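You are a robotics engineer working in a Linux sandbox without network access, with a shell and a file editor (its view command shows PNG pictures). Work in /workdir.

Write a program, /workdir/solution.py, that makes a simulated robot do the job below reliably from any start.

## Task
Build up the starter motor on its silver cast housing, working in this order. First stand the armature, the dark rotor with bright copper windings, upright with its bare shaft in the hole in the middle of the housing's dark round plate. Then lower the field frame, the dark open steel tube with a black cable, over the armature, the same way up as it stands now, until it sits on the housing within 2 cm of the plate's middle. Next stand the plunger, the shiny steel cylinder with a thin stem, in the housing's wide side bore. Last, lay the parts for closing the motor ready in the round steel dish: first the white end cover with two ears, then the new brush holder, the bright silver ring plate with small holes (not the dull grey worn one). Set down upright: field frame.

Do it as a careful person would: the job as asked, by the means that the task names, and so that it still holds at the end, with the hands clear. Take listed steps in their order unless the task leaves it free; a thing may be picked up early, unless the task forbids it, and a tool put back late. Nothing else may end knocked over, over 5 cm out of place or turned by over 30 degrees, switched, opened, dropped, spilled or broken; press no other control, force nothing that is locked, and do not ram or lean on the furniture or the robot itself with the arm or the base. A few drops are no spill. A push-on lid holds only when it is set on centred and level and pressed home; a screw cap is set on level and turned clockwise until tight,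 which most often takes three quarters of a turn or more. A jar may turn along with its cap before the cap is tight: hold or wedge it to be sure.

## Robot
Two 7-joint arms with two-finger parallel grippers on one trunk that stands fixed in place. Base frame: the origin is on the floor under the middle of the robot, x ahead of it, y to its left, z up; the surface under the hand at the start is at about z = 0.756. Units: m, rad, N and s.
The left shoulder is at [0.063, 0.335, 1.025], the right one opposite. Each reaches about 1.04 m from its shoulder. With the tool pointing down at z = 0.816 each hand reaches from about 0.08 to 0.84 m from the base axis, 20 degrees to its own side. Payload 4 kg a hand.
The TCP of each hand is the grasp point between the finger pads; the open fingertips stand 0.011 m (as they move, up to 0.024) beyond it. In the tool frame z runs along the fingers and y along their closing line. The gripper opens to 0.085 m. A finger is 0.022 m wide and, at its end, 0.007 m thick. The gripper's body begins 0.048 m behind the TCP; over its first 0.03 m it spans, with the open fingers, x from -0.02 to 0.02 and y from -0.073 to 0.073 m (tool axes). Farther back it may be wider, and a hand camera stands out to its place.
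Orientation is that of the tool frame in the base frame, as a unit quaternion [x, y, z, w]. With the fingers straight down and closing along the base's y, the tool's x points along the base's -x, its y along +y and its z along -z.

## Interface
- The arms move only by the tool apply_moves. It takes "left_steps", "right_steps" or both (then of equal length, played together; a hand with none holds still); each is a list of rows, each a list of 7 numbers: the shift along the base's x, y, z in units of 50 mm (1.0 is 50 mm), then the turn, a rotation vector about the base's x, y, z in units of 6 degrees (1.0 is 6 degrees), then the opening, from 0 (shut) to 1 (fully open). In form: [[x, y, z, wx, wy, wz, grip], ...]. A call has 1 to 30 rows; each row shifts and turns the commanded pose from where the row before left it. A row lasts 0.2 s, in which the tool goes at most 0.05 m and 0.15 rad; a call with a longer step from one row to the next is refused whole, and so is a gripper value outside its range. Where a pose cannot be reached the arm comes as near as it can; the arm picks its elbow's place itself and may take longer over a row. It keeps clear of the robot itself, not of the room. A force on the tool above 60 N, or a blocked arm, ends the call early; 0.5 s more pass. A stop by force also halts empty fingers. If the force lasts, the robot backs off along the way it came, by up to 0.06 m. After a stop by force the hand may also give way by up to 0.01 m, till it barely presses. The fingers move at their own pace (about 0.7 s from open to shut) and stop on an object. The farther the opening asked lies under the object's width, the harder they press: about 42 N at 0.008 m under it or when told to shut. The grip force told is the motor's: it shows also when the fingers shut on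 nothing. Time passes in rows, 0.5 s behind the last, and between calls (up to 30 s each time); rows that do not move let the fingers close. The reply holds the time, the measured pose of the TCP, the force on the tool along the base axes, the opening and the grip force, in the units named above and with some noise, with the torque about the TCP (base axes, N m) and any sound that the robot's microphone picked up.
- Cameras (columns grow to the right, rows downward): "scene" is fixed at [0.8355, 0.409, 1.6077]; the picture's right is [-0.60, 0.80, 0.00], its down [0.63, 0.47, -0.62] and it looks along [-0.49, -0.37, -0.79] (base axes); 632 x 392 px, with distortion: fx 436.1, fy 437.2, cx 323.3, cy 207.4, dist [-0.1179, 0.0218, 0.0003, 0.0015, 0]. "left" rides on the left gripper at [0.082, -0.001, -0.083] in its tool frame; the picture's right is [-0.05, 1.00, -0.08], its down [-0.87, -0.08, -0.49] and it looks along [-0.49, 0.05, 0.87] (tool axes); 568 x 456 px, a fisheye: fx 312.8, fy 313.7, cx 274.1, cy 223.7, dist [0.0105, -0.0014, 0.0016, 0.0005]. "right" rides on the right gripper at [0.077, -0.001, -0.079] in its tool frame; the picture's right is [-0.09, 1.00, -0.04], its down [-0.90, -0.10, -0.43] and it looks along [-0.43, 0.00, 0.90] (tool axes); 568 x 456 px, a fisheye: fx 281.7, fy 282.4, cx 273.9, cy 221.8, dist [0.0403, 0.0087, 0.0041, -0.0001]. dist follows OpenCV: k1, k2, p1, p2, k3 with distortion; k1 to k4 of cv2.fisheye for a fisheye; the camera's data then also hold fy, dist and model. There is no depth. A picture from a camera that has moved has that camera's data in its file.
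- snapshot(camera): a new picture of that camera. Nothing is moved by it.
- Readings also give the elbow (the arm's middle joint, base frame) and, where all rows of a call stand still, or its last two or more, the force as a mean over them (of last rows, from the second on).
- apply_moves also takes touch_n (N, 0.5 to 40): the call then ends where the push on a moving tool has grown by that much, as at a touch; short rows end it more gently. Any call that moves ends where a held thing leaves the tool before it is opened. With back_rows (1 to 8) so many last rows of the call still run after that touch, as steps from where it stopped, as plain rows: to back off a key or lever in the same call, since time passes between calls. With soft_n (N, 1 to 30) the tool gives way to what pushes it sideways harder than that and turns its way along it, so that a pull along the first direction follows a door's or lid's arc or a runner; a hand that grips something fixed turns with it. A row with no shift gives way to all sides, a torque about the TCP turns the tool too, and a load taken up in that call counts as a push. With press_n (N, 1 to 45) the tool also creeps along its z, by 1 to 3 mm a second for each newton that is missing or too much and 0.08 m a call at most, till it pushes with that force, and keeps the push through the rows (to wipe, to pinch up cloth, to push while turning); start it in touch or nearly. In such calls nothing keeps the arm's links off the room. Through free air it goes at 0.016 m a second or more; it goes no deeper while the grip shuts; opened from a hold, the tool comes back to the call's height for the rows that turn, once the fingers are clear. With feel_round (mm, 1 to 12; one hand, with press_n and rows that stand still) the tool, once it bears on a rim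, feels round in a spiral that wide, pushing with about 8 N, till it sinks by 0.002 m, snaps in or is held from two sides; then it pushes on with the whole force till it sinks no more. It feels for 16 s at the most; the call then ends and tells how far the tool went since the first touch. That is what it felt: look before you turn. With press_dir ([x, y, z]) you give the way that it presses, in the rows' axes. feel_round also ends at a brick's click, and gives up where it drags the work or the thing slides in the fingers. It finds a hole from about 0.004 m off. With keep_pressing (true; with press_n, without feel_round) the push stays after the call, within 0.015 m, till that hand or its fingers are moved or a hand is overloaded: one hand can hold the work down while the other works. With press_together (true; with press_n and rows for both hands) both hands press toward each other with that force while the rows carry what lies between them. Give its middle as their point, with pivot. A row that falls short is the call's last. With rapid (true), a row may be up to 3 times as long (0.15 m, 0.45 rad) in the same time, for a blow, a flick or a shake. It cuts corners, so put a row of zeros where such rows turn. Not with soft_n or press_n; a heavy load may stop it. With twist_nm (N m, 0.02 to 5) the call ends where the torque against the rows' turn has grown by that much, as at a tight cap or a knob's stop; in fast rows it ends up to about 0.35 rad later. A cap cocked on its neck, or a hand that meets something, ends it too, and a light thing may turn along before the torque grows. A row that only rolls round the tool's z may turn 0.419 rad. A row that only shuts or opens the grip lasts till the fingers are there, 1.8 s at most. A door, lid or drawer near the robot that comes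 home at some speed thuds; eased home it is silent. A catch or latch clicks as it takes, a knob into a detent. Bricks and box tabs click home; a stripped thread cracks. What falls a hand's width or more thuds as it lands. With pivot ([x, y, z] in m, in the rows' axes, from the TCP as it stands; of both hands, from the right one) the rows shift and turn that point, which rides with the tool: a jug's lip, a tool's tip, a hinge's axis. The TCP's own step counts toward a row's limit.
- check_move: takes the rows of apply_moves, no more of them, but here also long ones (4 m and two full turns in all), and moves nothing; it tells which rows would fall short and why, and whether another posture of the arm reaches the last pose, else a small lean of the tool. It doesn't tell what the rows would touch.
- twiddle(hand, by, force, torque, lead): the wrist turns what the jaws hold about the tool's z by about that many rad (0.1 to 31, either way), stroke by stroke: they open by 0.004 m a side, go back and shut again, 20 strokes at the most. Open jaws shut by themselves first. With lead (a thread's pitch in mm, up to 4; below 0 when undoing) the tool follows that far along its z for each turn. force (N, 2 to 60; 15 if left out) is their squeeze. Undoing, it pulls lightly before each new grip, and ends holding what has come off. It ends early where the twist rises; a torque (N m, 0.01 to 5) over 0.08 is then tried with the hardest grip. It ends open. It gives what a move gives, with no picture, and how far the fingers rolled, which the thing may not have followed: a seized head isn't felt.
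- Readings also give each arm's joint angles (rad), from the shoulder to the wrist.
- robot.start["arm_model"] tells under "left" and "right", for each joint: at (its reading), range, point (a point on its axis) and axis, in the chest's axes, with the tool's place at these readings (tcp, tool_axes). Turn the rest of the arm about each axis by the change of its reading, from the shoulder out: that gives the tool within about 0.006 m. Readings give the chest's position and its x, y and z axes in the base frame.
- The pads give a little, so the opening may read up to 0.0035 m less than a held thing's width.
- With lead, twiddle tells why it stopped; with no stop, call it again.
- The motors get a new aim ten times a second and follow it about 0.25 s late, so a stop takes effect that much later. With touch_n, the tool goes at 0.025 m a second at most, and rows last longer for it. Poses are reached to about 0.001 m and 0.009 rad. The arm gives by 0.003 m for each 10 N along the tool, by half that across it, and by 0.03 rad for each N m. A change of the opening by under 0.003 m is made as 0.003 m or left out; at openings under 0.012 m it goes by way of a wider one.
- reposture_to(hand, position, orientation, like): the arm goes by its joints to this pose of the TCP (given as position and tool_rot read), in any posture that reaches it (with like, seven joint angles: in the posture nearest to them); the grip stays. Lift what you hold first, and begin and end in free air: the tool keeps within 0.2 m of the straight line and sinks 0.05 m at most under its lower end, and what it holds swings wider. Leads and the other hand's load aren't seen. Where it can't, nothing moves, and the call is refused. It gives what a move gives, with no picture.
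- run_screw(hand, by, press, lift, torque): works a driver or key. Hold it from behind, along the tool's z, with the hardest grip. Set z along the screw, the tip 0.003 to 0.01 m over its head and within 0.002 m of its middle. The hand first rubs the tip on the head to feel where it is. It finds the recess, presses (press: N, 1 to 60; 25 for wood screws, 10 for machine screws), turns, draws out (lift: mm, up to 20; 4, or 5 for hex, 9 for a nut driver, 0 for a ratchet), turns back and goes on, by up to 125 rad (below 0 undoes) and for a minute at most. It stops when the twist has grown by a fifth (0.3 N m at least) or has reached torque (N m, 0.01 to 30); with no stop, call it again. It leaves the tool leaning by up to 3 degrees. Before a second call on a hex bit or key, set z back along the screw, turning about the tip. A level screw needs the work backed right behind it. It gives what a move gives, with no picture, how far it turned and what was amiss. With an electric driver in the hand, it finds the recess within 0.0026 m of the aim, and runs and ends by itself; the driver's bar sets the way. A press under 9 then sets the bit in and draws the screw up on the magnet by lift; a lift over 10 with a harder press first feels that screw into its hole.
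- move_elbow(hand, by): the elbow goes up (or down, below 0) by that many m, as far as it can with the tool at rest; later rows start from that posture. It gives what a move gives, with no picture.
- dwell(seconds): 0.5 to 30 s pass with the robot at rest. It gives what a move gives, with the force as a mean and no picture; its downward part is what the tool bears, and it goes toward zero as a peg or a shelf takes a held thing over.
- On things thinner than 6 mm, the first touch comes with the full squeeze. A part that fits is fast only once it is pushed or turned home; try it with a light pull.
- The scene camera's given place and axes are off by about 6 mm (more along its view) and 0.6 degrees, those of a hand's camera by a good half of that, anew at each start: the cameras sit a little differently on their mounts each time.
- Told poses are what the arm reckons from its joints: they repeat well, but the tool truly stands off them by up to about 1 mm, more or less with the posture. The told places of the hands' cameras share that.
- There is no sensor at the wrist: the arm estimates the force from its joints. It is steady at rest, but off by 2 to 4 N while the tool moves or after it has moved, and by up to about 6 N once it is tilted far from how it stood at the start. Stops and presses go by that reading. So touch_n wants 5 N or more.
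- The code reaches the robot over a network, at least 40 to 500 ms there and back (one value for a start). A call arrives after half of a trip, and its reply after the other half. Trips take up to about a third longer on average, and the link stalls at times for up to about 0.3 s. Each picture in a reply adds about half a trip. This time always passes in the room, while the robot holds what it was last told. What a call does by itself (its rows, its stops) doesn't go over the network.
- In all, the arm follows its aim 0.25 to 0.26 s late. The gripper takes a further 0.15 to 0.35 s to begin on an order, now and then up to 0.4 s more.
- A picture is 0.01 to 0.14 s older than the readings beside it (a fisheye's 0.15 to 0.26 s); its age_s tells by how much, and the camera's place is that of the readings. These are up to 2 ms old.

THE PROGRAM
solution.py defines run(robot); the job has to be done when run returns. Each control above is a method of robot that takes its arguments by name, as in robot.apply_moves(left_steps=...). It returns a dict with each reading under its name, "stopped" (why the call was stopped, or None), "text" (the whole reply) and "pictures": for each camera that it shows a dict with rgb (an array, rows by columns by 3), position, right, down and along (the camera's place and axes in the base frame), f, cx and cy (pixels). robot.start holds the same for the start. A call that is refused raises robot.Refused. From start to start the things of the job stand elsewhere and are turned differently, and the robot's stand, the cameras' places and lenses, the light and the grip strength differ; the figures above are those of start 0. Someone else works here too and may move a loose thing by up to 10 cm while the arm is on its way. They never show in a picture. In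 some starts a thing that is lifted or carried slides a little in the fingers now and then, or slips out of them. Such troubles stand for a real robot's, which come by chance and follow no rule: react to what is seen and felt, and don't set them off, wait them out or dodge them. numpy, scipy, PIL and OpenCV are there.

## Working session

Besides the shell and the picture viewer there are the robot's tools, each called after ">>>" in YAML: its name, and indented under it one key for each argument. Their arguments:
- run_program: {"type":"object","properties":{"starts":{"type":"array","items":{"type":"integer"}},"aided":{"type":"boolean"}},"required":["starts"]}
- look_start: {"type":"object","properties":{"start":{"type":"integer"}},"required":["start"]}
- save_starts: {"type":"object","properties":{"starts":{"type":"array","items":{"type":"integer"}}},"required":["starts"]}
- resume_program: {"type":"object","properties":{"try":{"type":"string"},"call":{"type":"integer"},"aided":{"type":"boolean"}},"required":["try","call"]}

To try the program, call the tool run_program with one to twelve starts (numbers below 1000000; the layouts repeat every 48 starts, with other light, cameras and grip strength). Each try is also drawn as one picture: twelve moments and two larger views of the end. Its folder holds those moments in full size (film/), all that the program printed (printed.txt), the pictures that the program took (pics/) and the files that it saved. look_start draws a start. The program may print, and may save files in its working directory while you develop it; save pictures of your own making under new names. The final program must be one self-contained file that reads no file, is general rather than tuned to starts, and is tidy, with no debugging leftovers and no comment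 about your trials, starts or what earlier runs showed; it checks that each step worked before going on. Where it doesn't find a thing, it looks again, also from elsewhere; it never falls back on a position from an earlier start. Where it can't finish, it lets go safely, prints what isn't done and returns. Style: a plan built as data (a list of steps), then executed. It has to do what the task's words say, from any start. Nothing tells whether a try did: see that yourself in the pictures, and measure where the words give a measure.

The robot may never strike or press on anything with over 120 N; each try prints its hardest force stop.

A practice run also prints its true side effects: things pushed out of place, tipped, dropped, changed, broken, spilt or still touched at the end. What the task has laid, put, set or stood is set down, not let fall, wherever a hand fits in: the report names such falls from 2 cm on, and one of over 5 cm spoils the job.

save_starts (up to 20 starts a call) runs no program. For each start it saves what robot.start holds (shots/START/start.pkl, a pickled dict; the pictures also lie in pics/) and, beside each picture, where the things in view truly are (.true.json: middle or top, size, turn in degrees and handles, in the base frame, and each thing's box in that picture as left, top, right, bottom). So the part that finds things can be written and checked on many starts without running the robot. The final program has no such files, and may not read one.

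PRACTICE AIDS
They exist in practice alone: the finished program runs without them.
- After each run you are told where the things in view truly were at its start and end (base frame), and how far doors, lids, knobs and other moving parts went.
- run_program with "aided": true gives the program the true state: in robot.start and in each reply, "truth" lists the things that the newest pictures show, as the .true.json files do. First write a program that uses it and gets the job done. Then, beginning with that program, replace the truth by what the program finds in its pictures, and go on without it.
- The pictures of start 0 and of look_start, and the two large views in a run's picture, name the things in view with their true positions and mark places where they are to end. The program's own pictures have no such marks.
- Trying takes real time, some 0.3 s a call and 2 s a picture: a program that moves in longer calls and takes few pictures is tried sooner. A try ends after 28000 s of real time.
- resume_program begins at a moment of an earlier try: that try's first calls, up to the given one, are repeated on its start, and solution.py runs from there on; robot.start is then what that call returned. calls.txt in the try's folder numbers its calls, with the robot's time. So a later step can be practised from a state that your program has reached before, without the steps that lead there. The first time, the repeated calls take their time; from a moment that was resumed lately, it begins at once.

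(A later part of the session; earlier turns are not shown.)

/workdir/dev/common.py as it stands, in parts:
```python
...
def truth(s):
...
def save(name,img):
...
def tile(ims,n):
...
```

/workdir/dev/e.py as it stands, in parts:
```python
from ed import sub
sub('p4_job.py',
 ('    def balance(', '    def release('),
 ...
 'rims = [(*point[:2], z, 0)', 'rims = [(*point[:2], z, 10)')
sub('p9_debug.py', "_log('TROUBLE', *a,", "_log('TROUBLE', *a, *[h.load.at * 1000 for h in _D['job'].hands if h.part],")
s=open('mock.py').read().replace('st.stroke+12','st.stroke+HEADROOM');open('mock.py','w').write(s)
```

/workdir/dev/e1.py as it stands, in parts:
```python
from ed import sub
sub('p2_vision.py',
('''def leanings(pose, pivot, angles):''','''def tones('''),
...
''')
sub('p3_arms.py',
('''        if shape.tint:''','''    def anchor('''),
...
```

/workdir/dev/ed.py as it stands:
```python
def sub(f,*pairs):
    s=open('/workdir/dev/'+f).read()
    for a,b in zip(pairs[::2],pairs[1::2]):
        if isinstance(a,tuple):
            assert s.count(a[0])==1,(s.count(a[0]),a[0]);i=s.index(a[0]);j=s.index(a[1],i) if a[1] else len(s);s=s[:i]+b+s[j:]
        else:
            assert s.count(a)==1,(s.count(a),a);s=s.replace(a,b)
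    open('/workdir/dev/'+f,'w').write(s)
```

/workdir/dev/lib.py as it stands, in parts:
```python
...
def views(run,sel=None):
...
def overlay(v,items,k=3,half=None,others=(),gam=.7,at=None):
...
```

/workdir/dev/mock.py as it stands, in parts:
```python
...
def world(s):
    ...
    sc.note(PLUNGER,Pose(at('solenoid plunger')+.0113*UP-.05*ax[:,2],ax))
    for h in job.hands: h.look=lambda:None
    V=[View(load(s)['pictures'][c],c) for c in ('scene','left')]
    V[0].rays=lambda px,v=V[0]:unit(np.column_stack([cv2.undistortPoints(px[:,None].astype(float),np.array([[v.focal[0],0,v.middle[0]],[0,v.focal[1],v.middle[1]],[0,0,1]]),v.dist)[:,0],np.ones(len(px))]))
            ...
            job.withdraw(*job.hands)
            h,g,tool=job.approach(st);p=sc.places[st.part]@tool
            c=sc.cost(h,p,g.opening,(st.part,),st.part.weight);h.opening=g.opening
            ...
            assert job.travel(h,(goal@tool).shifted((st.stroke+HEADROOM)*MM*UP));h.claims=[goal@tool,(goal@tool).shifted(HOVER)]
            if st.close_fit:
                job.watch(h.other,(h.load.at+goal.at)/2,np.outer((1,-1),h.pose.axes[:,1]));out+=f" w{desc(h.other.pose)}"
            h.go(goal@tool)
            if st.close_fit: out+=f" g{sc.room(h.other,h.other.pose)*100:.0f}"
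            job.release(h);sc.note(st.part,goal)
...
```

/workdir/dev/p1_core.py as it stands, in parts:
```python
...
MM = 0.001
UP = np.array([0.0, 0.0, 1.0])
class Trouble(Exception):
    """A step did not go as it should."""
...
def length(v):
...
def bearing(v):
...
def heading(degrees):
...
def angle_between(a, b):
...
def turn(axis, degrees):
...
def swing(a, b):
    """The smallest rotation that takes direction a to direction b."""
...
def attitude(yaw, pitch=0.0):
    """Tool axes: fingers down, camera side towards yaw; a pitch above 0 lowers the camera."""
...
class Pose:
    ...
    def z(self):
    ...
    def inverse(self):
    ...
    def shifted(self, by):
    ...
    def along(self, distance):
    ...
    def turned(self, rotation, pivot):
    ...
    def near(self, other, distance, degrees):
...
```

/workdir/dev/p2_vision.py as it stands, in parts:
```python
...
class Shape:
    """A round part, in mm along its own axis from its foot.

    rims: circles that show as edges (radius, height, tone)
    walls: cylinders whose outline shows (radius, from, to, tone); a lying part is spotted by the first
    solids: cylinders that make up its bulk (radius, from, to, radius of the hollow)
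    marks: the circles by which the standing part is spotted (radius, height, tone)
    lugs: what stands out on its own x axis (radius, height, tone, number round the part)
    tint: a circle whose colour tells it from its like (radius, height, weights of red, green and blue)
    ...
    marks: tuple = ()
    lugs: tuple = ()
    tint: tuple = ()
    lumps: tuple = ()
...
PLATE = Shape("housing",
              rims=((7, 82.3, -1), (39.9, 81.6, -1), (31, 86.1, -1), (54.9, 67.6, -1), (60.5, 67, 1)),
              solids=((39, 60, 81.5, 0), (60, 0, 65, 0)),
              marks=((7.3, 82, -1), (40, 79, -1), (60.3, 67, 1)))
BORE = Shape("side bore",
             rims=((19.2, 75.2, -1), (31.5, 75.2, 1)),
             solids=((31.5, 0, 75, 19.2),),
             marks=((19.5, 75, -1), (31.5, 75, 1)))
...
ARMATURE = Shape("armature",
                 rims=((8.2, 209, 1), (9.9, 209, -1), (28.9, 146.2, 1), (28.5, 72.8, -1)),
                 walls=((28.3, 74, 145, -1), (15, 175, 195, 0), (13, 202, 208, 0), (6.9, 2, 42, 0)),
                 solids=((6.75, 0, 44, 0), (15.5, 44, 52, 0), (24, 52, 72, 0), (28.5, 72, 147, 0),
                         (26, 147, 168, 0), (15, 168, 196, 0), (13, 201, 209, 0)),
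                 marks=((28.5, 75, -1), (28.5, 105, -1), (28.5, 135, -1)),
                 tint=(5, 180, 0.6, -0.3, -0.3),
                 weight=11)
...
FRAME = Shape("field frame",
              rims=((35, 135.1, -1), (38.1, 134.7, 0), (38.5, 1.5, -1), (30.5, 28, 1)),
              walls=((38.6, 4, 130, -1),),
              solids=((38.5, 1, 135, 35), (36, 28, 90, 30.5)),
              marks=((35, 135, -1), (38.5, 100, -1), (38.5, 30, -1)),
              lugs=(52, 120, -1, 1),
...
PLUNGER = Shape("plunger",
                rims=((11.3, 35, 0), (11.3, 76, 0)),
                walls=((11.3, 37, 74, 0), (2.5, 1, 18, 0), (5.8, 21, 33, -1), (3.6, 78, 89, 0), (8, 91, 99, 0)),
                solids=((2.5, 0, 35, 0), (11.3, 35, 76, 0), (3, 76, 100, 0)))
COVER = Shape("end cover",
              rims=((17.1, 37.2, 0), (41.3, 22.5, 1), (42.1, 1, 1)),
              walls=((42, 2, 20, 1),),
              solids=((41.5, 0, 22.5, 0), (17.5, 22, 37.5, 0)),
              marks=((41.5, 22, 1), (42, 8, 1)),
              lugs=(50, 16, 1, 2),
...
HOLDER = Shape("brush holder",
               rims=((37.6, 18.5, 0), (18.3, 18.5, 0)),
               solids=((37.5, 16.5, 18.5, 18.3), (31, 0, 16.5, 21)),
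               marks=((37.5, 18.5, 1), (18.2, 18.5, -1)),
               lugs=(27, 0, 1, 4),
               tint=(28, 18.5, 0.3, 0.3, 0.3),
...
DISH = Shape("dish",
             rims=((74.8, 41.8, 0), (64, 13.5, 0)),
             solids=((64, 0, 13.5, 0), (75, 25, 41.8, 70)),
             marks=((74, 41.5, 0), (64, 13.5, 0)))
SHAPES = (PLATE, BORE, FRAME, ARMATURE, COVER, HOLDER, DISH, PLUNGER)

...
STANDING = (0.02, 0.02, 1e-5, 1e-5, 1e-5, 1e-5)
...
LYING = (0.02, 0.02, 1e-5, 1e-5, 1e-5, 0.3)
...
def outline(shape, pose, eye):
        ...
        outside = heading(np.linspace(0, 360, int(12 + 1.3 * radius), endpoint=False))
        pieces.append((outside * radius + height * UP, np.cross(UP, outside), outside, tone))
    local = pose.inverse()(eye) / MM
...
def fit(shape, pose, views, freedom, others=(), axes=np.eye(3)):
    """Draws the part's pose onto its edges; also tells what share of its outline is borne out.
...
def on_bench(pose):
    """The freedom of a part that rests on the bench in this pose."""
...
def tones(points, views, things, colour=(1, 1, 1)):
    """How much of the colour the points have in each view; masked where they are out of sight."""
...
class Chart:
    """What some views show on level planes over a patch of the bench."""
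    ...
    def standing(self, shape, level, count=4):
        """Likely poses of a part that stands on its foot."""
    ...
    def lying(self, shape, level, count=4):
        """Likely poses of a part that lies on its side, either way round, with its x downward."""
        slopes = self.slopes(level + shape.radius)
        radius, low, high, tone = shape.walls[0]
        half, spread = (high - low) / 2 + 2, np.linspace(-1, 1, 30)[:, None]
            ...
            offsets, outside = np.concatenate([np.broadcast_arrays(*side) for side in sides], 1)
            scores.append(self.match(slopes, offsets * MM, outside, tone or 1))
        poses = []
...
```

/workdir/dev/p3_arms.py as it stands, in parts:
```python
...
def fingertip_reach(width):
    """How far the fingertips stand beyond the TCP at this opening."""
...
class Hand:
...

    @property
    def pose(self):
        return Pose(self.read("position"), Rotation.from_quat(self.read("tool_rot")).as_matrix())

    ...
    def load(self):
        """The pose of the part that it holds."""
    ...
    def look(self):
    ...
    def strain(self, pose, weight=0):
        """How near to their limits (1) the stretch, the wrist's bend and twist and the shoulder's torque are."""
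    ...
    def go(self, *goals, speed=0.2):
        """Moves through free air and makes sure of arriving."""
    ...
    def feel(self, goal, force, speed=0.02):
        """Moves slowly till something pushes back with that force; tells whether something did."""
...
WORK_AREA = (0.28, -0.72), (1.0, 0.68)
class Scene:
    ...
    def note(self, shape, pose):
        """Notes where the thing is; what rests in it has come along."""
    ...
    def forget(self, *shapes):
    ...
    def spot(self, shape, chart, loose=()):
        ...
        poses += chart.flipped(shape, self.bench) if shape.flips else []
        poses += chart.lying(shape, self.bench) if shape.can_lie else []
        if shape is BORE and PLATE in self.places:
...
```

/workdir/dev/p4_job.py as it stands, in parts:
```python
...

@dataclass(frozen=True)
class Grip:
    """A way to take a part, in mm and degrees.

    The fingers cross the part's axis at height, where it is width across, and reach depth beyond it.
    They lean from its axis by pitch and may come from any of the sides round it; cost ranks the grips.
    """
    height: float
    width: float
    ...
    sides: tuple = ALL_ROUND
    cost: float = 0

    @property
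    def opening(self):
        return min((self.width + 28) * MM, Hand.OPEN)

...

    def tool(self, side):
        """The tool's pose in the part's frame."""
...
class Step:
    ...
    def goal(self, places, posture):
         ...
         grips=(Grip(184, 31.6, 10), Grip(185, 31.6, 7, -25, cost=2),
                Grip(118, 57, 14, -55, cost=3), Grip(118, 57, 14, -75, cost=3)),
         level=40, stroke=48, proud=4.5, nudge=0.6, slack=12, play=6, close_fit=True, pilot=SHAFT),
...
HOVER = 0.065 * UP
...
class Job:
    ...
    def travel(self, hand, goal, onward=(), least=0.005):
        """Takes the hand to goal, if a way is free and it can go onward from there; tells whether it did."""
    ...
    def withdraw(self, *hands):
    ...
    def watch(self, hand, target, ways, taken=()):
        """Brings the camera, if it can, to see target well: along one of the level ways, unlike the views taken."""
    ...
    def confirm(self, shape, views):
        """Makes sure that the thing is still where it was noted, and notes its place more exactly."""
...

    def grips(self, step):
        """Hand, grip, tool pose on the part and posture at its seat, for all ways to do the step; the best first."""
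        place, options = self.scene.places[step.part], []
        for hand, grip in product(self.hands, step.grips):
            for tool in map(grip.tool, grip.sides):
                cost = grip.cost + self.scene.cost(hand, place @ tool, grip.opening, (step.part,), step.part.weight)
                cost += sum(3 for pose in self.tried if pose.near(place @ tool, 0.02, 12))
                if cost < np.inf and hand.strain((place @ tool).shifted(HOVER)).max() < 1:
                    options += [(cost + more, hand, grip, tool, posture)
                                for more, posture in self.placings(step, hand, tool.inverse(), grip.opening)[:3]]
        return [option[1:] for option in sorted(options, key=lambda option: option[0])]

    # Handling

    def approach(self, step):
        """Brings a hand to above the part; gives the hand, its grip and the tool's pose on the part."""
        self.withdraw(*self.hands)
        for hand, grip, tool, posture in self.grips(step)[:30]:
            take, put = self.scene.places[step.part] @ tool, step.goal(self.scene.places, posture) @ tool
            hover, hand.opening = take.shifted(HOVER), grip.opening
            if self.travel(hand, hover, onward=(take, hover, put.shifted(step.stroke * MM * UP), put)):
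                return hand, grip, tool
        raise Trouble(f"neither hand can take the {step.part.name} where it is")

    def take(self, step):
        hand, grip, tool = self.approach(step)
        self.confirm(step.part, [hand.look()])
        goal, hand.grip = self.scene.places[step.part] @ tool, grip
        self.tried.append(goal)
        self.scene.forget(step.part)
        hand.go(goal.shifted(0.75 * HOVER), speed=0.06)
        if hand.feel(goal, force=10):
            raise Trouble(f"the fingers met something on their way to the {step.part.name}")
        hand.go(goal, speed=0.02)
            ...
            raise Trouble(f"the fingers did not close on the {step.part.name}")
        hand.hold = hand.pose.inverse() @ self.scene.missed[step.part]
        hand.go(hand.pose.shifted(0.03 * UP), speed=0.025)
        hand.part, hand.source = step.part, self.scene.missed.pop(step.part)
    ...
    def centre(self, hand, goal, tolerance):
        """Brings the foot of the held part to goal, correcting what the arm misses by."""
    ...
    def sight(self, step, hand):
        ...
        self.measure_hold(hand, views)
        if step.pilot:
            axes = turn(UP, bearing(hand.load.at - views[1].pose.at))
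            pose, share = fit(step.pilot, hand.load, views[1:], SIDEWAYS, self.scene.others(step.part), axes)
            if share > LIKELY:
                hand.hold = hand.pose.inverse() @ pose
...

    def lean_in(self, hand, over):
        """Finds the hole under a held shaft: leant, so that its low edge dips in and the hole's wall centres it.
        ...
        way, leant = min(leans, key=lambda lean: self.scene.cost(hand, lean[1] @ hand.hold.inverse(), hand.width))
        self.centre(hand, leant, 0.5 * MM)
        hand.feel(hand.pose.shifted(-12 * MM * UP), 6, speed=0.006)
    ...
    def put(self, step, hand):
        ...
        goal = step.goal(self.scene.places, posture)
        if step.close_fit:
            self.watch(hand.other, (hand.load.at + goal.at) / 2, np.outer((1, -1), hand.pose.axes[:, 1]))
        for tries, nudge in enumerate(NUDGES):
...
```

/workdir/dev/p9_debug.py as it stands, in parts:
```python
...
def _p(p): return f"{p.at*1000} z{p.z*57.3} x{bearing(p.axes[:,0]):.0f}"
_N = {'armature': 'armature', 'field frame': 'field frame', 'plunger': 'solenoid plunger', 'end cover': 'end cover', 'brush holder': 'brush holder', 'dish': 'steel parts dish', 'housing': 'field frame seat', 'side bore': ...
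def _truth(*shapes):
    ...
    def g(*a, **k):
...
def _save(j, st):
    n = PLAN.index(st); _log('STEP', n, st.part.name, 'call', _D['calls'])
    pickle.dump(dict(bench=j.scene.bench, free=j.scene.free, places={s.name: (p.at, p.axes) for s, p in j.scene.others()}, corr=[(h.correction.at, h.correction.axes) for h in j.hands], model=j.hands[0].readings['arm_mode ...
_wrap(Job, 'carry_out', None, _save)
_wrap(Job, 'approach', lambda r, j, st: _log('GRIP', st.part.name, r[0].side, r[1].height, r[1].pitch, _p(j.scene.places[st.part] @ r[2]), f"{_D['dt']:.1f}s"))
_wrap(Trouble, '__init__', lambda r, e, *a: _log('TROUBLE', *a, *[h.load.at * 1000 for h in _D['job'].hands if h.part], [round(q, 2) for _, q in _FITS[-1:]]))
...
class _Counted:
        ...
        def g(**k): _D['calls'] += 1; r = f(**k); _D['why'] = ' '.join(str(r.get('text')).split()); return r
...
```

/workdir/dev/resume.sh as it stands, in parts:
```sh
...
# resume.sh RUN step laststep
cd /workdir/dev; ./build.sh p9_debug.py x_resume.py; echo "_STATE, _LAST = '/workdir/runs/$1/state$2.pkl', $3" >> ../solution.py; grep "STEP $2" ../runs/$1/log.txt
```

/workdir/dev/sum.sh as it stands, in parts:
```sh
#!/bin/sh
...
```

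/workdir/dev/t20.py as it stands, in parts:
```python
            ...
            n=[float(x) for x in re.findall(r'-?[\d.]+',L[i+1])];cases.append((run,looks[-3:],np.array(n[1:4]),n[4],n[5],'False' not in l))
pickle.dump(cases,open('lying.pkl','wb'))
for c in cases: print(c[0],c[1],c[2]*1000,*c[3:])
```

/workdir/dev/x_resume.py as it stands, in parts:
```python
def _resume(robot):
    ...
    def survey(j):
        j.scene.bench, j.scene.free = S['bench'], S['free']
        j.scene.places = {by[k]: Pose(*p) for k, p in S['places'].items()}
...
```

```bash
cd /workdir/dev; python3 - <<'E'
from ed import sub
sub('p2_vision.py','SHAPES = (PLATE, BORE, FRAME, ARMATURE, COVER, HOLDER, DISH, PLUNGER)','''TIN = Shape("grease tin",
            rims=((54.5, 89, 1), (49, 89, -1)),
            walls=((51.5, 5, 80, -1),),
            solids=((52.5, 0, 89, 0),),
            marks=((54, 88, 1), (49, 88, -1), (53, 40, -1), (53, 15, -1)))
SHAPES = (PLATE, BORE, FRAME, ARMATURE, COVER, HOLDER, DISH, TIN, PLUNGER)''')
sub('p9_debug.py',"'side bore': 'drive housing'}","'side bore': 'drive housing', 'grease tin': 'grease tin'}",
 "free=j.scene.free,","free=j.scene.free, pail=j.scene.pail,")
sub('x_resume.py',"j.scene.bench, j.scene.free = S['bench'], S['free']","j.scene.bench, j.scene.free, j.scene.pail = S['bench'], S['free'], S['pail']")
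E
cat > t21.py <<'E'
from lib import *
from dataclasses import replace
cases=[c for c in pickle.load(open('lying.pkl','rb')) if c[0][:3]!='033']
A0=ARMATURE
A1=replace(A0,rims=tuple((r,h,0) for r,h,t in A0.rims))
A2=replace(A1,walls=tuple((*w[:3],0) for w in A0.walls))
def ring(pose,V,o,r,h):
    s=tones(pose((r*heading(np.arange(0,360,10))+h*UP)*MM),V,o,(.6,-.3,-.3));return np.median(s.compressed()) if s.count() else np.nan
for run,ns,c,yaw,tilt,f in cases:
    V=views(run,ns);b=V[0].bench;o=[(s,p) for s,p in V[0].places.items() if s is not A0]
    if '120' in run:
        S=views(run,range(14));o.append((TIN,fit(TIN,Chart(S,*WORK_AREA).standing(TIN,b)[0],S,STANDING)[0])) if 'tin' not in globals() else o.append(tin);tin=o[-1]
    ch=Chart(V,c[:2]-.24,c[:2]+.24);C=ch.standing(A0,b)+ch.lying(A0,b);out=[]
    for p in C:
        r=[fit(A,p,V,on_bench(p),o) for A in (A0,A1,A2)];q=r[1][0]
        out.append((r[1][1],f"{'S' if q.z[2]>.7 else 'L'}{length(q.along(.1055)-c)*1000:3.0f}/{bearing(q.z):4.0f} {r[0][1]:.2f} {r[1][1]:.2f} {r[2][1]:.2f} t{ring(q,V,o,5,180):5.2f}{ring(q,V,o,5,110):5.2f}{ring(q,V,o,3,25):5.2f}"))
    print(run[4:],ns[0],' | '.join(x[1] for x in sorted(out,reverse=True)[:3]))
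E
python3 t21.py
```

```text
start21 15 S  1/ -82 0.77 0.83 0.84 t 0.13 0.21 0.04 | S285/-108 0.42 0.53 0.56 t 0.03 0.03  nan | S 87/  60 0.21 0.28 0.32 t 0.02 0.01 0.04
start3 15 S  1/ -66 0.76 0.83 0.83 t 0.11 0.26 0.06 | S215/  11 0.33 0.42 0.47 t 0.08 0.08  nan | S213/ -94 0.27 0.40 0.44 t 0.07 0.07  nan
start42 15 S  1/ 174 0.81 0.92 0.92 t 0.05 0.27 0.19 | S220/-154 0.32 0.48 0.49 t 0.03 0.02 0.01 | S190/ 166 0.33 0.44 0.46 t 0.06 0.05  nan
start20 1 L 29/  89 0.35 0.43 0.46 t 0.07 0.06 0.07 | L 27/ -88 0.32 0.41 0.45 t 0.25 0.06  nan | L 46/  92 0.35 0.41 0.43 t  nan 0.13 0.13
start103 15 S  0/ -92 0.78 0.89 0.89 t 0.04 0.27 0.04 | S191/   7 0.26 0.35 0.39 t 0.01 0.03 0.03 | S171/ 105 0.23 0.29 0.30 t 0.03 0.05 0.04
start120 15 L 49/-144 0.37 0.46 0.51 t 0.05 0.13 0.07 | L 58/ 136 0.31 0.42 0.43 t 0.03  nan 0.08 | L 42/  38 0.36 0.39 0.43 t 0.07 0.14 0.17
start120 18 L 31/  36 0.28 0.37 0.35 t 0.16 0.04 0.07 | L 54/ -48 0.28 0.36 0.37 t 0.07  nan 0.05 | L 25/-142 0.29 0.35 0.41 t 0.07 0.04 0.11
start120 21 L 12/-142 0.50 0.56 0.57 t 0.04 0.05 0.19 | L 24/  35 0.47 0.53 0.53 t 0.23 0.05 0.05 | L 56/  46 0.29 0.43 0.47 t 0.07  nan 0.08
start120 24 L 24/  38 0.49 0.58 0.57 t 0.09 0.05 0.06 | L 89/ 152 0.36 0.52 0.51 t 0.04  nan 0.07 | L 13/-142 0.38 0.48 0.49 t 0.04 0.05 0.19
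start120 27 L 73/-143 0.43 0.53 0.56 t 0.03 0.18 0.06 | L 65/  37 0.41 0.48 0.49 t 0.06 0.17 0.04 | L181/  74 0.34 0.39 0.40 t 0.15 0.06 0.05
start120 30 L  2/  37 0.67 0.83 0.85 t 0.23 0.05 0.03 | L  6/-143 0.58 0.68 0.68 t 0.04 0.05 0.22 | L 20/  37 0.52 0.60 0.60 t 0.23 0.05 0.04
start120 34 L  2/  37 0.63 0.82 0.83 t 0.20 0.05 0.03 | L  6/-143 0.60 0.71 0.72 t 0.04 0.05 0.19 | L 22/  35 0.48 0.55 0.56 t 0.22 0.05 0.05
start120 38 L  2/  37 0.58 0.78 0.81 t 0.21 0.05 0.03 | L  6/-142 0.58 0.67 0.71 t 0.04 0.05 0.17 | L 21/  36 0.50 0.55 0.54 t 0.27 0.05 0.04
start120 42 L 16/  38 0.51 0.61 0.60 t 0.27 0.05 0.04 | L 13/-143 0.47 0.50 0.51 t 0.04 0.05 0.25 | L 66/  53 0.29 0.41 0.44 t 0.07  nan 0.08
start120 45 L 21/  37 0.53 0.59 0.59 t 0.26 0.05 0.04 | L 13/-143 0.48 0.53 0.54 t 0.04 0.05 0.28 | S 90/ -82 0.27 0.38 0.39 t 0.11 0.05 0.06
start120 49 L 21/  37 0.48 0.57 0.57 t 0.27 0.05 0.04 | L 12/-143 0.45 0.49 0.50 t 0.04 0.05 0.25 | L 55/ -40 0.37 0.45 0.47 t  nan  nan 0.05
start120 52 L  1/  37 0.60 0.77 0.78 t 0.24 0.05 0.03 | L  7/-143 0.61 0.69 0.71 t 0.04 0.05 0.21 | L 21/  37 0.51 0.57 0.58 t 0.26 0.05 0.04
start125 17 S  1/ -85 0.78 0.87 0.87 t 0.08 0.23 0.07 | L215/  27 0.26 0.37 0.37 t 0.12  nan 0.05 | L 77/ -77 0.24 0.31 0.31 t 0.05 0.05 0.06
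start125 23 S  2/ -54 0.77 0.86 0.87 t 0.08 0.22 0.07 | S 23/-172 0.32 0.36 0.38 t 0.05 0.05 0.05 | S212/ -62 0.25 0.28 0.29 t 0.06 0.02 0.05
```

```bash
cd /workdir/dev; cat > t22.py <<'E'
from lib import *
V=views('038_start120',[15,16,17,18,19,20,42,43,44]);b=V[0].bench
ims=[]
for v in V:
    c=np.array([.642,-.428,b+.0285]) if v.n<38 else np.array([.631,-.415,b+.0285])
    p=Pose(c-.1055*heading(37),turn(UP,37)@turn([0,1,0],90))
    ims.append(overlay(v,[(ARMATURE,p)],k=1))
save('a.png',tile(ims,3))
E
python3 t22.py
```

```text
(no output)
```

View /workdir/view/a.png

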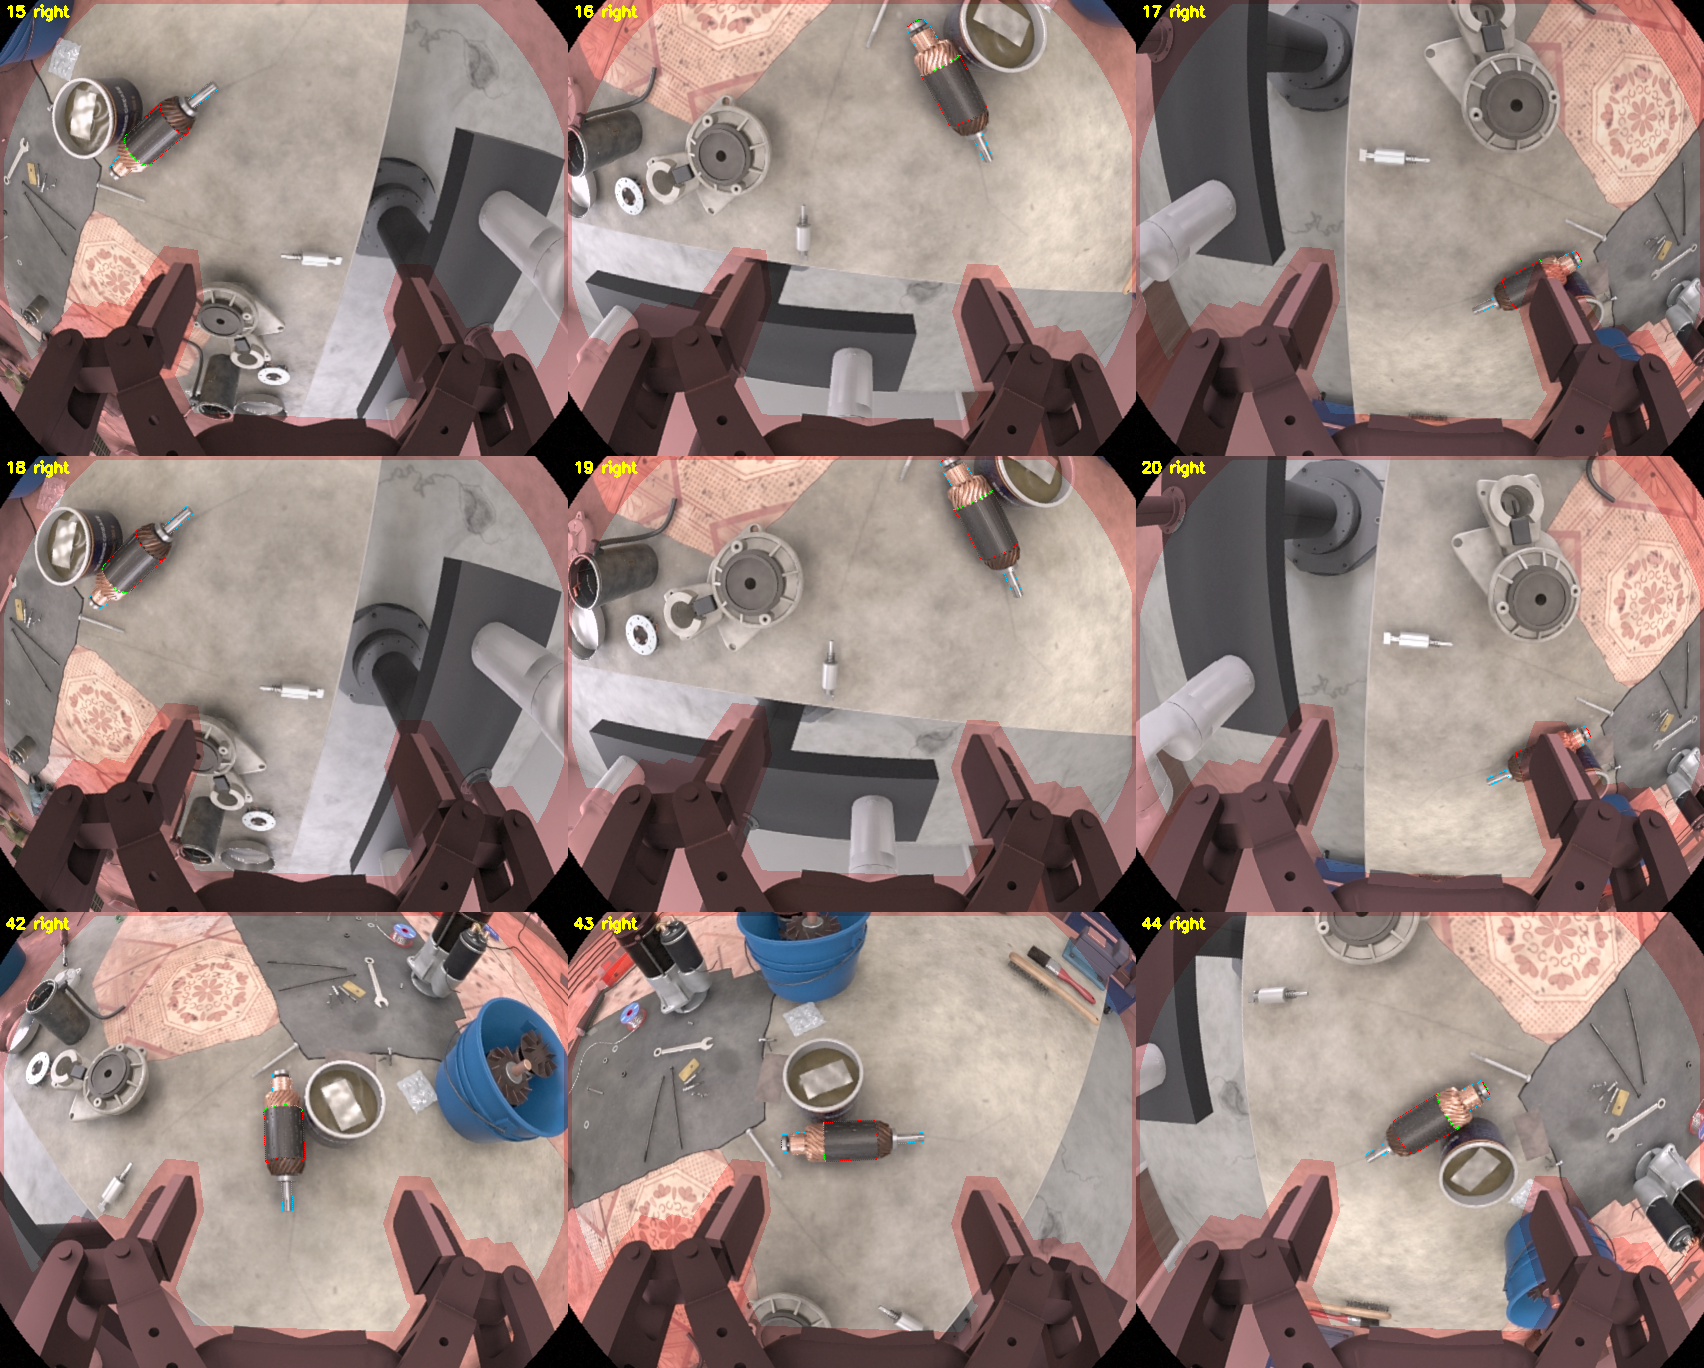

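```bash
cd /workdir/dev; grep -H "slipped\|come along" ../runs/0*/log.txt | sed 's/.*runs.//; s/log.txt//' | cut -c1-110; ls -d ../runs/0[2-4]*/log.txt | wc -l
python3 - <<'E'
from ed import sub
sub('p2_vision.py',
"    walls: cylinders whose outline shows (radius, from, to, tone); a lying part is spotted by the first\n","    walls: cylinders whose outline shows (radius, from, to, tone)\n",
"    lugs: what stands out","    flank: the cylinder by which the lying part is spotted (radius, from, to, tone)\n    lugs: what stands out",
"    lugs: tuple = ()\n","    flank: tuple = ()\n    lugs: tuple = ()\n",
("\n    @property\n    def can_lie","\n\nPLATE ="),"",
"                 tint=(5, 180,","                 flank=(28, 55, 145, -1),\n                 tint=(5, 180,",
"(11.3, 35, 76, 0), (3, 76, 100, 0)))","(11.3, 35, 76, 0), (3, 76, 100, 0)),\n                flank=(11.3, 37, 74, 1))",
"shape.walls[0]","shape.flank","outside, tone or 1))","outside, tone))",
"shape.can_lie","shape.flank")
sub('p3_arms.py',"shape.can_lie","shape.flank")
E
python3 t21.py
```

```text
009_start21/: 275.5 TROUBLE the end cover has slipped from the fingers []
020_start21/: 102.1 TROUBLE the armature has slipped from the fingers []
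021_start0/: 571.9 TROUBLE the plunger has slipped from the fingers []
021_start0/: 583.6 TROUBLE the plunger has slipped from the fingers []
022_start25/: 434.9 TROUBLE the plunger has slipped from the fingers []
022_start25/: 446.8 TROUBLE the plunger has slipped from the fingers []
027_start21/: 113.6 TROUBLE the armature has slipped from the fingers []
027_start3/: 109.3 TROUBLE the armature has slipped from the fingers []
028_start20/: 262.6 TROUBLE the armature has slipped from the fingers [ 564.4 -299.7  830.8] []
028_start42/: 105.1 TROUBLE the armature has slipped from the fingers [ 583.3 -322.6  890.5] []
031_start5/: 432.9 TROUBLE the brush holder has slipped from the fingers [440.4 294.7 837.7] []
035_start102/: 462.2 TROUBLE the brush holder has slipped from the fingers [467.1 209.5 823.7] []
035_start103/: 113.0 TROUBLE the armature has slipped from the fingers [ 506.4 -396.3  864.6] []
038_start120/: 111.6 TROUBLE the armature has slipped from the fingers [ 456.3 -311.2  886. ] []
038_start128/: 427.0 TROUBLE the brush holder has slipped from the fingers [464.7  97.4 827.2] []
038_start128/: 475.4 TROUBLE the brush holder has slipped from the fingers [475.6 120.8 828.5] []
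56
start21 15 S  1/ -82 0.77 0.83 0.84 t 0.13 0.21 0.04 | S285/-108 0.42 0.53 0.56 t 0.03 0.03  nan | L197/  95 0.24 0.29 0.33 t 0.00 0.00 0.01
start3 15 S  1/ -66 0.76 0.83 0.83 t 0.11 0.26 0.06 | S215/  11 0.33 0.42 0.47 t 0.08 0.08  nan | S213/ -94 0.27 0.40 0.44 t 0.07 0.07  nan
start42 15 S  1/ 174 0.81 0.92 0.92 t 0.05 0.27 0.19 | L275/   4 0.44 0.60 0.65 t 0.21 0.18  nan | S220/-154 0.32 0.48 0.49 t 0.03 0.02 0.01
start20 1 L 26/ -88 0.32 0.42 0.45 t 0.25 0.06  nan | L 43/ -91 0.31 0.40 0.41 t 0.06 0.08  nan | L 46/  92 0.35 0.40 0.43 t  nan 0.13 0.13
start103 15 S  0/ -92 0.78 0.89 0.89 t 0.04 0.27 0.04 | S191/   7 0.26 0.35 0.39 t 0.01 0.03 0.03 | S171/ 105 0.23 0.29 0.30 t 0.03 0.05 0.04
start120 15 L  2/  37 0.65 0.83 0.85 t 0.24 0.05 0.03 | L 14/-143 0.41 0.47 0.47 t 0.04 0.05 0.26 | L 61/ 138 0.30 0.45 0.44 t 0.03  nan 0.08
start120 18 L  2/  37 0.67 0.80 0.84 t 0.25 0.05 0.03 | L 14/-144 0.42 0.50 0.51 t 0.04 0.05 0.26 | L 23/  36 0.36 0.42 0.42 t 0.09 0.04 0.07
start120 21 L  2/  35 0.56 0.80 0.81 t 0.18 0.05 0.04 | L 12/-142 0.50 0.56 0.57 t 0.04 0.05 0.19 | L 29/  35 0.33 0.39 0.29 t 0.07 0.05 0.07
start120 24 L  3/  37 0.73 0.83 0.83 t 0.19 0.05 0.03 | L 13/-141 0.40 0.50 0.48 t 0.04 0.05 0.15 | L 40/  19 0.41 0.42 0.42 t  nan 0.06 0.07
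start120 27 L 35/  37 0.46 0.59 0.58 t 0.10 0.03 0.05 | L 22/-144 0.40 0.52 0.60 t 0.05 0.02 0.21 | L 36/-142 0.44 0.52 0.53 t 0.05 0.03 0.07
start120 30 L  2/  37 0.67 0.84 0.84 t 0.23 0.05 0.03 | L 13/-143 0.47 0.53 0.52 t 0.04 0.05 0.27 | S260/  82 0.26 0.38 0.40 t 0.09-0.33 0.07
start120 34 L  2/  37 0.63 0.82 0.82 t 0.20 0.05 0.03 | L 13/-143 0.45 0.52 0.51 t 0.04 0.05 0.28 | S 79/ 148 0.30 0.40 0.42 t 0.07 0.06 0.06
start120 38 L  2/  37 0.61 0.78 0.81 t 0.21 0.05 0.03 | L 13/-143 0.41 0.47 0.48 t 0.04 0.05 0.25 | S 83/ -64 0.28 0.41 0.42 t 0.11 0.10 0.05
start120 42 L  1/  37 0.61 0.79 0.80 t 0.23 0.05 0.03 | L 13/-143 0.46 0.51 0.50 t 0.04 0.05 0.25 | S 84/ 152 0.28 0.36 0.39 t 0.07 0.11 0.04
start120 45 L  1/  37 0.60 0.79 0.81 t 0.24 0.05 0.03 | L 13/-143 0.48 0.53 0.53 t 0.04 0.05 0.28 | L 41/  46 0.32 0.40 0.42 t 0.06 0.05 0.08
start120 49 L  1/  37 0.60 0.78 0.81 t 0.20 0.05 0.04 | L 12/-143 0.45 0.49 0.50 t 0.04 0.05 0.25 | S 83/ 155 0.30 0.42 0.47 t 0.07 0.12 0.04
start120 52 L  1/  37 0.58 0.76 0.78 t 0.24 0.05 0.03 | L 13/-143 0.47 0.56 0.55 t 0.04 0.05 0.28 | L 56/  30 0.46 0.48 0.49 t 0.08 0.23 0.05
start125 17 S  1/ -85 0.78 0.87 0.87 t 0.08 0.23 0.07 | L 78/ 103 0.26 0.32 0.31 t 0.21 0.05 0.05 | L215/  -2 0.22 0.31 0.31 t 0.06  nan 0.05
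start125 23 S  2/ -54 0.77 0.86 0.87 t 0.08 0.22 0.07 | S 23/-172 0.32 0.36 0.38 t 0.05 0.05 0.05 | S212/ -62 0.25 0.28 0.29 t 0.06 0.02 0.05
```

```bash
cd /workdir/dev; python3 - <<'E'
from ed import sub
sub('p4_job.py',
"""    They lean from its axis by pitch and may come from any of the sides round it; cost ranks the grips.
""","""    They lean from its axis by pitch and may come from any of the sides round it; cost ranks the grips.
    With swing, a toppled part is raised by its end, and the pitch changes by that much as it swings upright.
""",
"""    cost: float = 0

    @property
    def opening""","""    cost: float = 0
    swing: float = 0

    @property
    def opening""",
("    def tool(self, side):","\n\n@dataclass(frozen=True)\nclass Step"),
'''    def tool(self, side, share=1):
        """The tool's pose in the part's frame, after that share of the swing."""
        crossing = Pose(self.height * MM * UP, attitude(side, self.pitch + share * self.swing))
        return Pose(crossing.along(self.depth * MM - fingertip_reach(self.width * MM)), crossing.axes)

    def path(self, side, place, bench):
        """The tool's poses over the part at this place, on it and, with swing, on the arc that raises it."""
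        hinge, rise, sink = np.cross(place.z, UP), angle_between(place.z, UP), place.at[2] - bench - 0.004
        arc = [Pose(place.at - share * sink * UP, turn(hinge, share * rise) @ place.axes)
               @ self.tool((1 - share) * side, share) for share in np.linspace(0, 1, 10 if self.swing else 1)]
        closing = arc[0].axes[:, 1]
        return [arc[0].shifted(HOVER - HOVER @ closing * closing), *arc]
''',
"""                Grip(118, 57, 14, -55, cost=3), Grip(118, 57, 14, -75, cost=3)),""",
"""                Grip(118, 57, 14, -55, cost=3), Grip(118, 57, 14, -75, cost=3),
                *(Grip(186, 31.6, 8, pitch, tuple(range(-45, 46, 15)), 4, -30 - pitch) for pitch in (-65, -88, -110))),""",
("    def grips(self, step):","    # Handling"),
'''    def grips(self, step):
        """Hand, grip, side and posture at the seat, for all ways to do the step; the best first."""
        scene, place, options = self.scene, self.scene.places[step.part], []
        toppled = on_bench(place) is LYING and place.at[2] < scene.bench + 1.3 * step.part.radius
        for hand, grip in product(self.hands, (grip for grip in step.grips if toppled or not grip.swing)):
            for side in grip.sides:
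                hover, *path = grip.path(side, place, scene.bench)
                cost = max(scene.cost(hand, pose, grip.opening, (step.part,), step.part.weight) for pose in path)
                cost += sum(2 * pose.near(path[0], 0.025, angle) for pose in self.tried for angle in (12, 45))
                if cost < np.inf and hand.strain(hover).max() < 1:
                    placings = self.placings(step, hand, grip.tool(side).inverse(), grip.opening)
                    options += [(grip.cost + cost + more, hand, grip, side, posture) for more, posture in placings[:3]]
        return [option[1:] for option in sorted(options, key=lambda option: option[0])]

''',
("    def approach(self, step):","        if hand.feel(goal, force=10):"),
'''    def approach(self, step):
        """Brings a hand to above the part; gives the hand, its grip and the side that it comes from."""
        self.withdraw(*self.hands)
        for hand, grip, side, posture in self.grips(step)[:30]:
            hover, *path = grip.path(side, self.scene.places[step.part], self.scene.bench)
            put, hand.opening = step.goal(self.scene.places, posture) @ grip.tool(side), grip.opening
            if self.travel(hand, hover, (*path, path[-1].shifted(HOVER), put.shifted(step.stroke * MM * UP), put)):
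                return hand, grip, side
        raise Trouble(f"neither hand can take the {step.part.name} where it is")

    def take(self, step):
        hand, grip, side = self.approach(step)
        self.confirm(step.part, [hand.look()])
        hover, goal, *arc = grip.path(side, self.scene.places[step.part], self.scene.bench)
        hand.grip = grip
        self.tried.append(goal)
        self.scene.forget(step.part)
        hand.go(hover.shifted((goal.at - hover.at) / 4), speed=0.06)
''',
"""        hand.hold = hand.pose.inverse() @ self.scene.missed[step.part]
""","""        if arc:
            hand.go(*arc, speed=0.05)
            self.scene.missed[step.part] = arc[-1] @ grip.tool(side).inverse()
        hand.hold = hand.pose.inverse() @ self.scene.missed[step.part]
""",
("    def lean_in(self, hand, over):","        self.centre(hand, leant, 0.5 * MM)"),
'''    def leaning(self, hand, over):
        """The better way to lean the held part along the closing line, where it cannot swing; and its pose then."""
        ways = heading(bearing(hand.pose.axes[:, 1]) + np.array([0, 180]))
        leans = [(way, over.turned(turn(np.cross(UP, way), 11), over.at).shifted(-2.5 * MM * way)) for way in ways]
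        return min(leans, key=lambda lean: self.scene.cost(hand, lean[1] @ hand.hold.inverse(), hand.width))

    def lean_in(self, hand, over):
        """Finds the hole under a held shaft: leant, so that its low edge dips in and the hole's wall centres it."""
        way, leant = self.leaning(hand, over)
''',
"""        if step.close_fit:
            self.watch(hand.other,""","""        if step.pilot:
            hand.claims.append(self.leaning(hand, hand.load)[1] @ hand.hold.inverse())
        if step.close_fit:
            self.watch(hand.other,""")
sub('p9_debug.py',"_p(j.scene.places[st.part] @ r[2])","r[2], _p(j.scene.places[st.part] @ r[1].tool(r[2], 0))")
sub('mock.py',"h,g,tool=job.approach(st);","h,g,side=job.approach(st);tool=g.tool(side);",
"            if st.close_fit:\n                job.watch","            if st.pilot: h.claims.append(job.leaning(h,h.load)[1]@tool)\n            if st.close_fit:\n                job.watch",
"            h.go(goal@tool)\n","            if st.pilot: out+=f\" L{sc.cost(h,job.leaning(h,goal.shifted(.048*UP))[1]@tool,h.width):.1f}\"\n            h.go(goal@tool)\n",
"    for h in job.hands: h.look=lambda:None\n    V=","    if 'grease tin' in T: sc.note(TIN,Pose(at('grease tin')))\n    for h in job.hands: h.look=lambda:None\n    V=")
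E
./sum.sh 038_start125 | head -24; python3 -c "
from common import *
print(list(truth(24)))"
```

```text
 57.9 bench 0.7684689973456511
 57.9 STEP 0 armature call 34
 91.0 GRIP armature right 184 0 [534. -287.8 965.4] z[0. -0. -57.3] x-0 1.2s
 91.0 confirm armature [0.74] [0.7 -0.5 -0. ]
 114.5 confirm housing [0.86] [-0.3 0.1 -0. ]
 114.5 hold [-0.5 -0.8 197.7] z[0.1 0.5 -57.3] x-0 -> [1.9 -1.6 198.4] z[-0.6 0.4 -57.3] x-0 [0.77, 0.77, 0.67, 0.53, 0.46, 0.39]
 114.5 pilot [0.4 0.8 0. ] [0.78] seat [605.5 -55.3 768.5]
 124.9 TROUBLE the right arm fell short of its aim [604.9 -53.4 853.7] []
 129.8 NOROUTE right [605.7 -55.8 1079.9] z[0.6 -0.5 -57.3] x105
 129.8 NOROUTE right [605.6 -55.8 1079.9] z[0.4 -0.6 -57.3] x90
 129.8 NOREACH right [605.4 -55.8 1006.9] z[0.2 -0.7 -57.3] x75 [80.4 78.5 29.1 68.9] right hand would fall short: row 1 (row 1: joint 6 at its end (1
 129.8 NOROUTE right [605.8 -55.7 1079.9] z[0.7 -0.3 -57.3] x120
 129.8 NOROUTE right [605.3 -55.8 1079.9] z[0. -0.8 -57.3] x60
 129.8 NOROUTE right [605.1 -55.7 1079.9] z[-0.2 -0.7 -57.3] x45
 129.8 NOROUTE right [605. -55.6 1079.9] z[-0.3 -0.7 -57.3] x30
 129.8 NOROUTE right [605.9 -55.6 1079.9] z[0.7 -0.2 -57.3] x135
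 129.8 NOROUTE right [605. -55.5 1079.9] z[-0.5 -0.6 -57.3] x15
 129.8 NOROUTE right [604.9 -55.3 1079.9] z[-0.6 -0.4 -57.3] x-0
 129.8 NOROUTE right [604.9 -55.2 1079.9] z[-0.7 -0.2 -57.3] x-15
 129.8 NOROUTE right [605. -55. 1079.9] z[-0.8 -0. -57.3] x-30
 129.8 NOROUTE right [605. -54.9 1079.9] z[-0.7 0.2 -57.3] x-45
 129.8 NOROUTE right [605.1 -54.8 1079.9] z[-0.7 0.3 -57.3] x-60
 129.8 NOROUTE right [605.3 -54.7 1079.9] z[-0.6 0.5 -57.3] x-75
 129.8 NOROUTE right [606. -55.5 1079.9] z[0.8 0. -57.3] x150
['armature', 'housing bearing bore', 'field frame', 'field frame seat', 'solenoid plunger', 'end cover', 'screw dish', 'brush holder', 'drive housing', 'shift lever', 'number one carbon brush', 'number four carbon brush', 'field lead', 'steel parts dish']
```

```bash
cd /workdir/dev; awk '$1>=100 && $1<=130' ../runs/038_start125/log.txt | grep -v "NOROUTE" | sed 's/  */ /g; s/\[ /[/g' | cut -c1-330 | head -24; grep -h "settle\|TRUTH" ../runs/038_start120/log.txt | head -0; grep -i "tin" ../runs/038_start120/*.txt | head -3 | cut -c1-300
```

```text
 101.0 r 4 [534.8 -287.5 966.2] z[0.1 -0.5 -57.3] x-0 F [-2.3 1.5 0.8] w31.7 e1/65 
 103.7 r 10 [534.7 -287.9 995.7] z[-0. -0.5 -57.3] x-0 F [-0.3 0.7 -12.3] w31.7 e1/65 
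 109.5 r 25 [604.6 -55.8 1078.8] z[0.5 -0.1 -57.3] x75 F [-2.4 2.7 -11.8] w31.7 e2/56 foot [605.4 -56.3 881.1] z[-0. 0.1 57.3] x75 
 114.5 l 19 [506.5 -15.2 955.6] z[40.7 -23.6 -32.7] x-30 F [-2. 1.1 2.3] w85.3 e1/65 
 114.5 look 15 right
 114.5 look 16 left
 114.5 confirm housing [0.86] [-0.3 0.1 -0. ]
 114.5 TRUTH field frame seat [0.606, -0.056, 0.85] -87.0
 114.5 hold [-0.5 -0.8 197.7] z[0.1 0.5 -57.3] x-0 -> [1.9 -1.6 198.4] z[-0.6 0.4 -57.3] x-0 [0.77, 0.77, 0.67, 0.53, 0.46, 0.39]
 114.5 TRUTH armature [0.605, -0.055, 0.986] 106.0 1 [0.88, 1.092]
 114.5 pilot [0.4 0.8 0. ] [0.78] seat [605.5 -55.3 768.5]
 119.1 r 7 T [605.8 -55.4 1055.7] z[-0.1 -0.6 -57.3] x75 F [-2.3 0.3 -12.4] w31.7 e2/56 foot [604.8 -54.6 857.2] z[0.3 -0.1 57.3] x75 
 120.3 r 3 [604.8 -56. 1055.3] z[0.3 -0.9 -57.3] x75 F [-1.8 1.3 -12. ] w31.7 e2/56 foot [605.1 -56.2 856.8] z[-0.1 0.2 57.3] x75 
 121.6 r 3 [605.7 -55. 1055. ] z[0.3 -0.9 -57.3] x75 F [-2. 1.5 -12.5] w31.7 e2/56 foot [606. -55.2 856.5] z[-0.1 0.2 57.3] x75 
 123.1 r 8 [625.7 -60. 1053.2] z[-5.7 1.1 -57. ] x75 F [-2.6 2.1 -11.3] w31.7 e1/48 foot [605.1 -53.2 855.9] z[6. -1.8 57. ] x75 
 123.9 r 5 [626.5 -61.6 1052.6] z[-5.9 1.4 -57. ] x75 F [-2.9 1.6 -12. ] w31.7 e1/48 foot [605.5 -53.6 855.4] z[6.1 -2.1 56.9] x75 
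 124.9 r 5 [626.7 -61.8 1050.8] z[-6.1 1.5 -57. ] x75 F [-2.7 2.3 -11.5] w31.7 e1/48 foot [604.9 -53.4 853.7] z[6.3 -2.3 56.9] x75 
 124.9 TROUBLE the right arm fell short of its aim [604.9 -53.4 853.7] []
 129.8 l 19 [389.6 535. 1134.9] z[-0. -0.1 -57.3] x-0 F [-0.4 -0.8 0.5] w85.3 e0/68 
 129.8 look unwind left [-32 10 0 78 0 90 32] [-32 10 0 78 0 90 32]
 129.8 NOREACH right [605.4 -55.8 1006.9] z[0.2 -0.7 -57.3] x75 [80.4 78.5 29.1 68.9] right hand would fall short: row 1 (row 1: joint 6 at its end (1 is at the shoulder); short by 0.021 m and 0.0 rad; another posture of the arm reaches the last pose)
```

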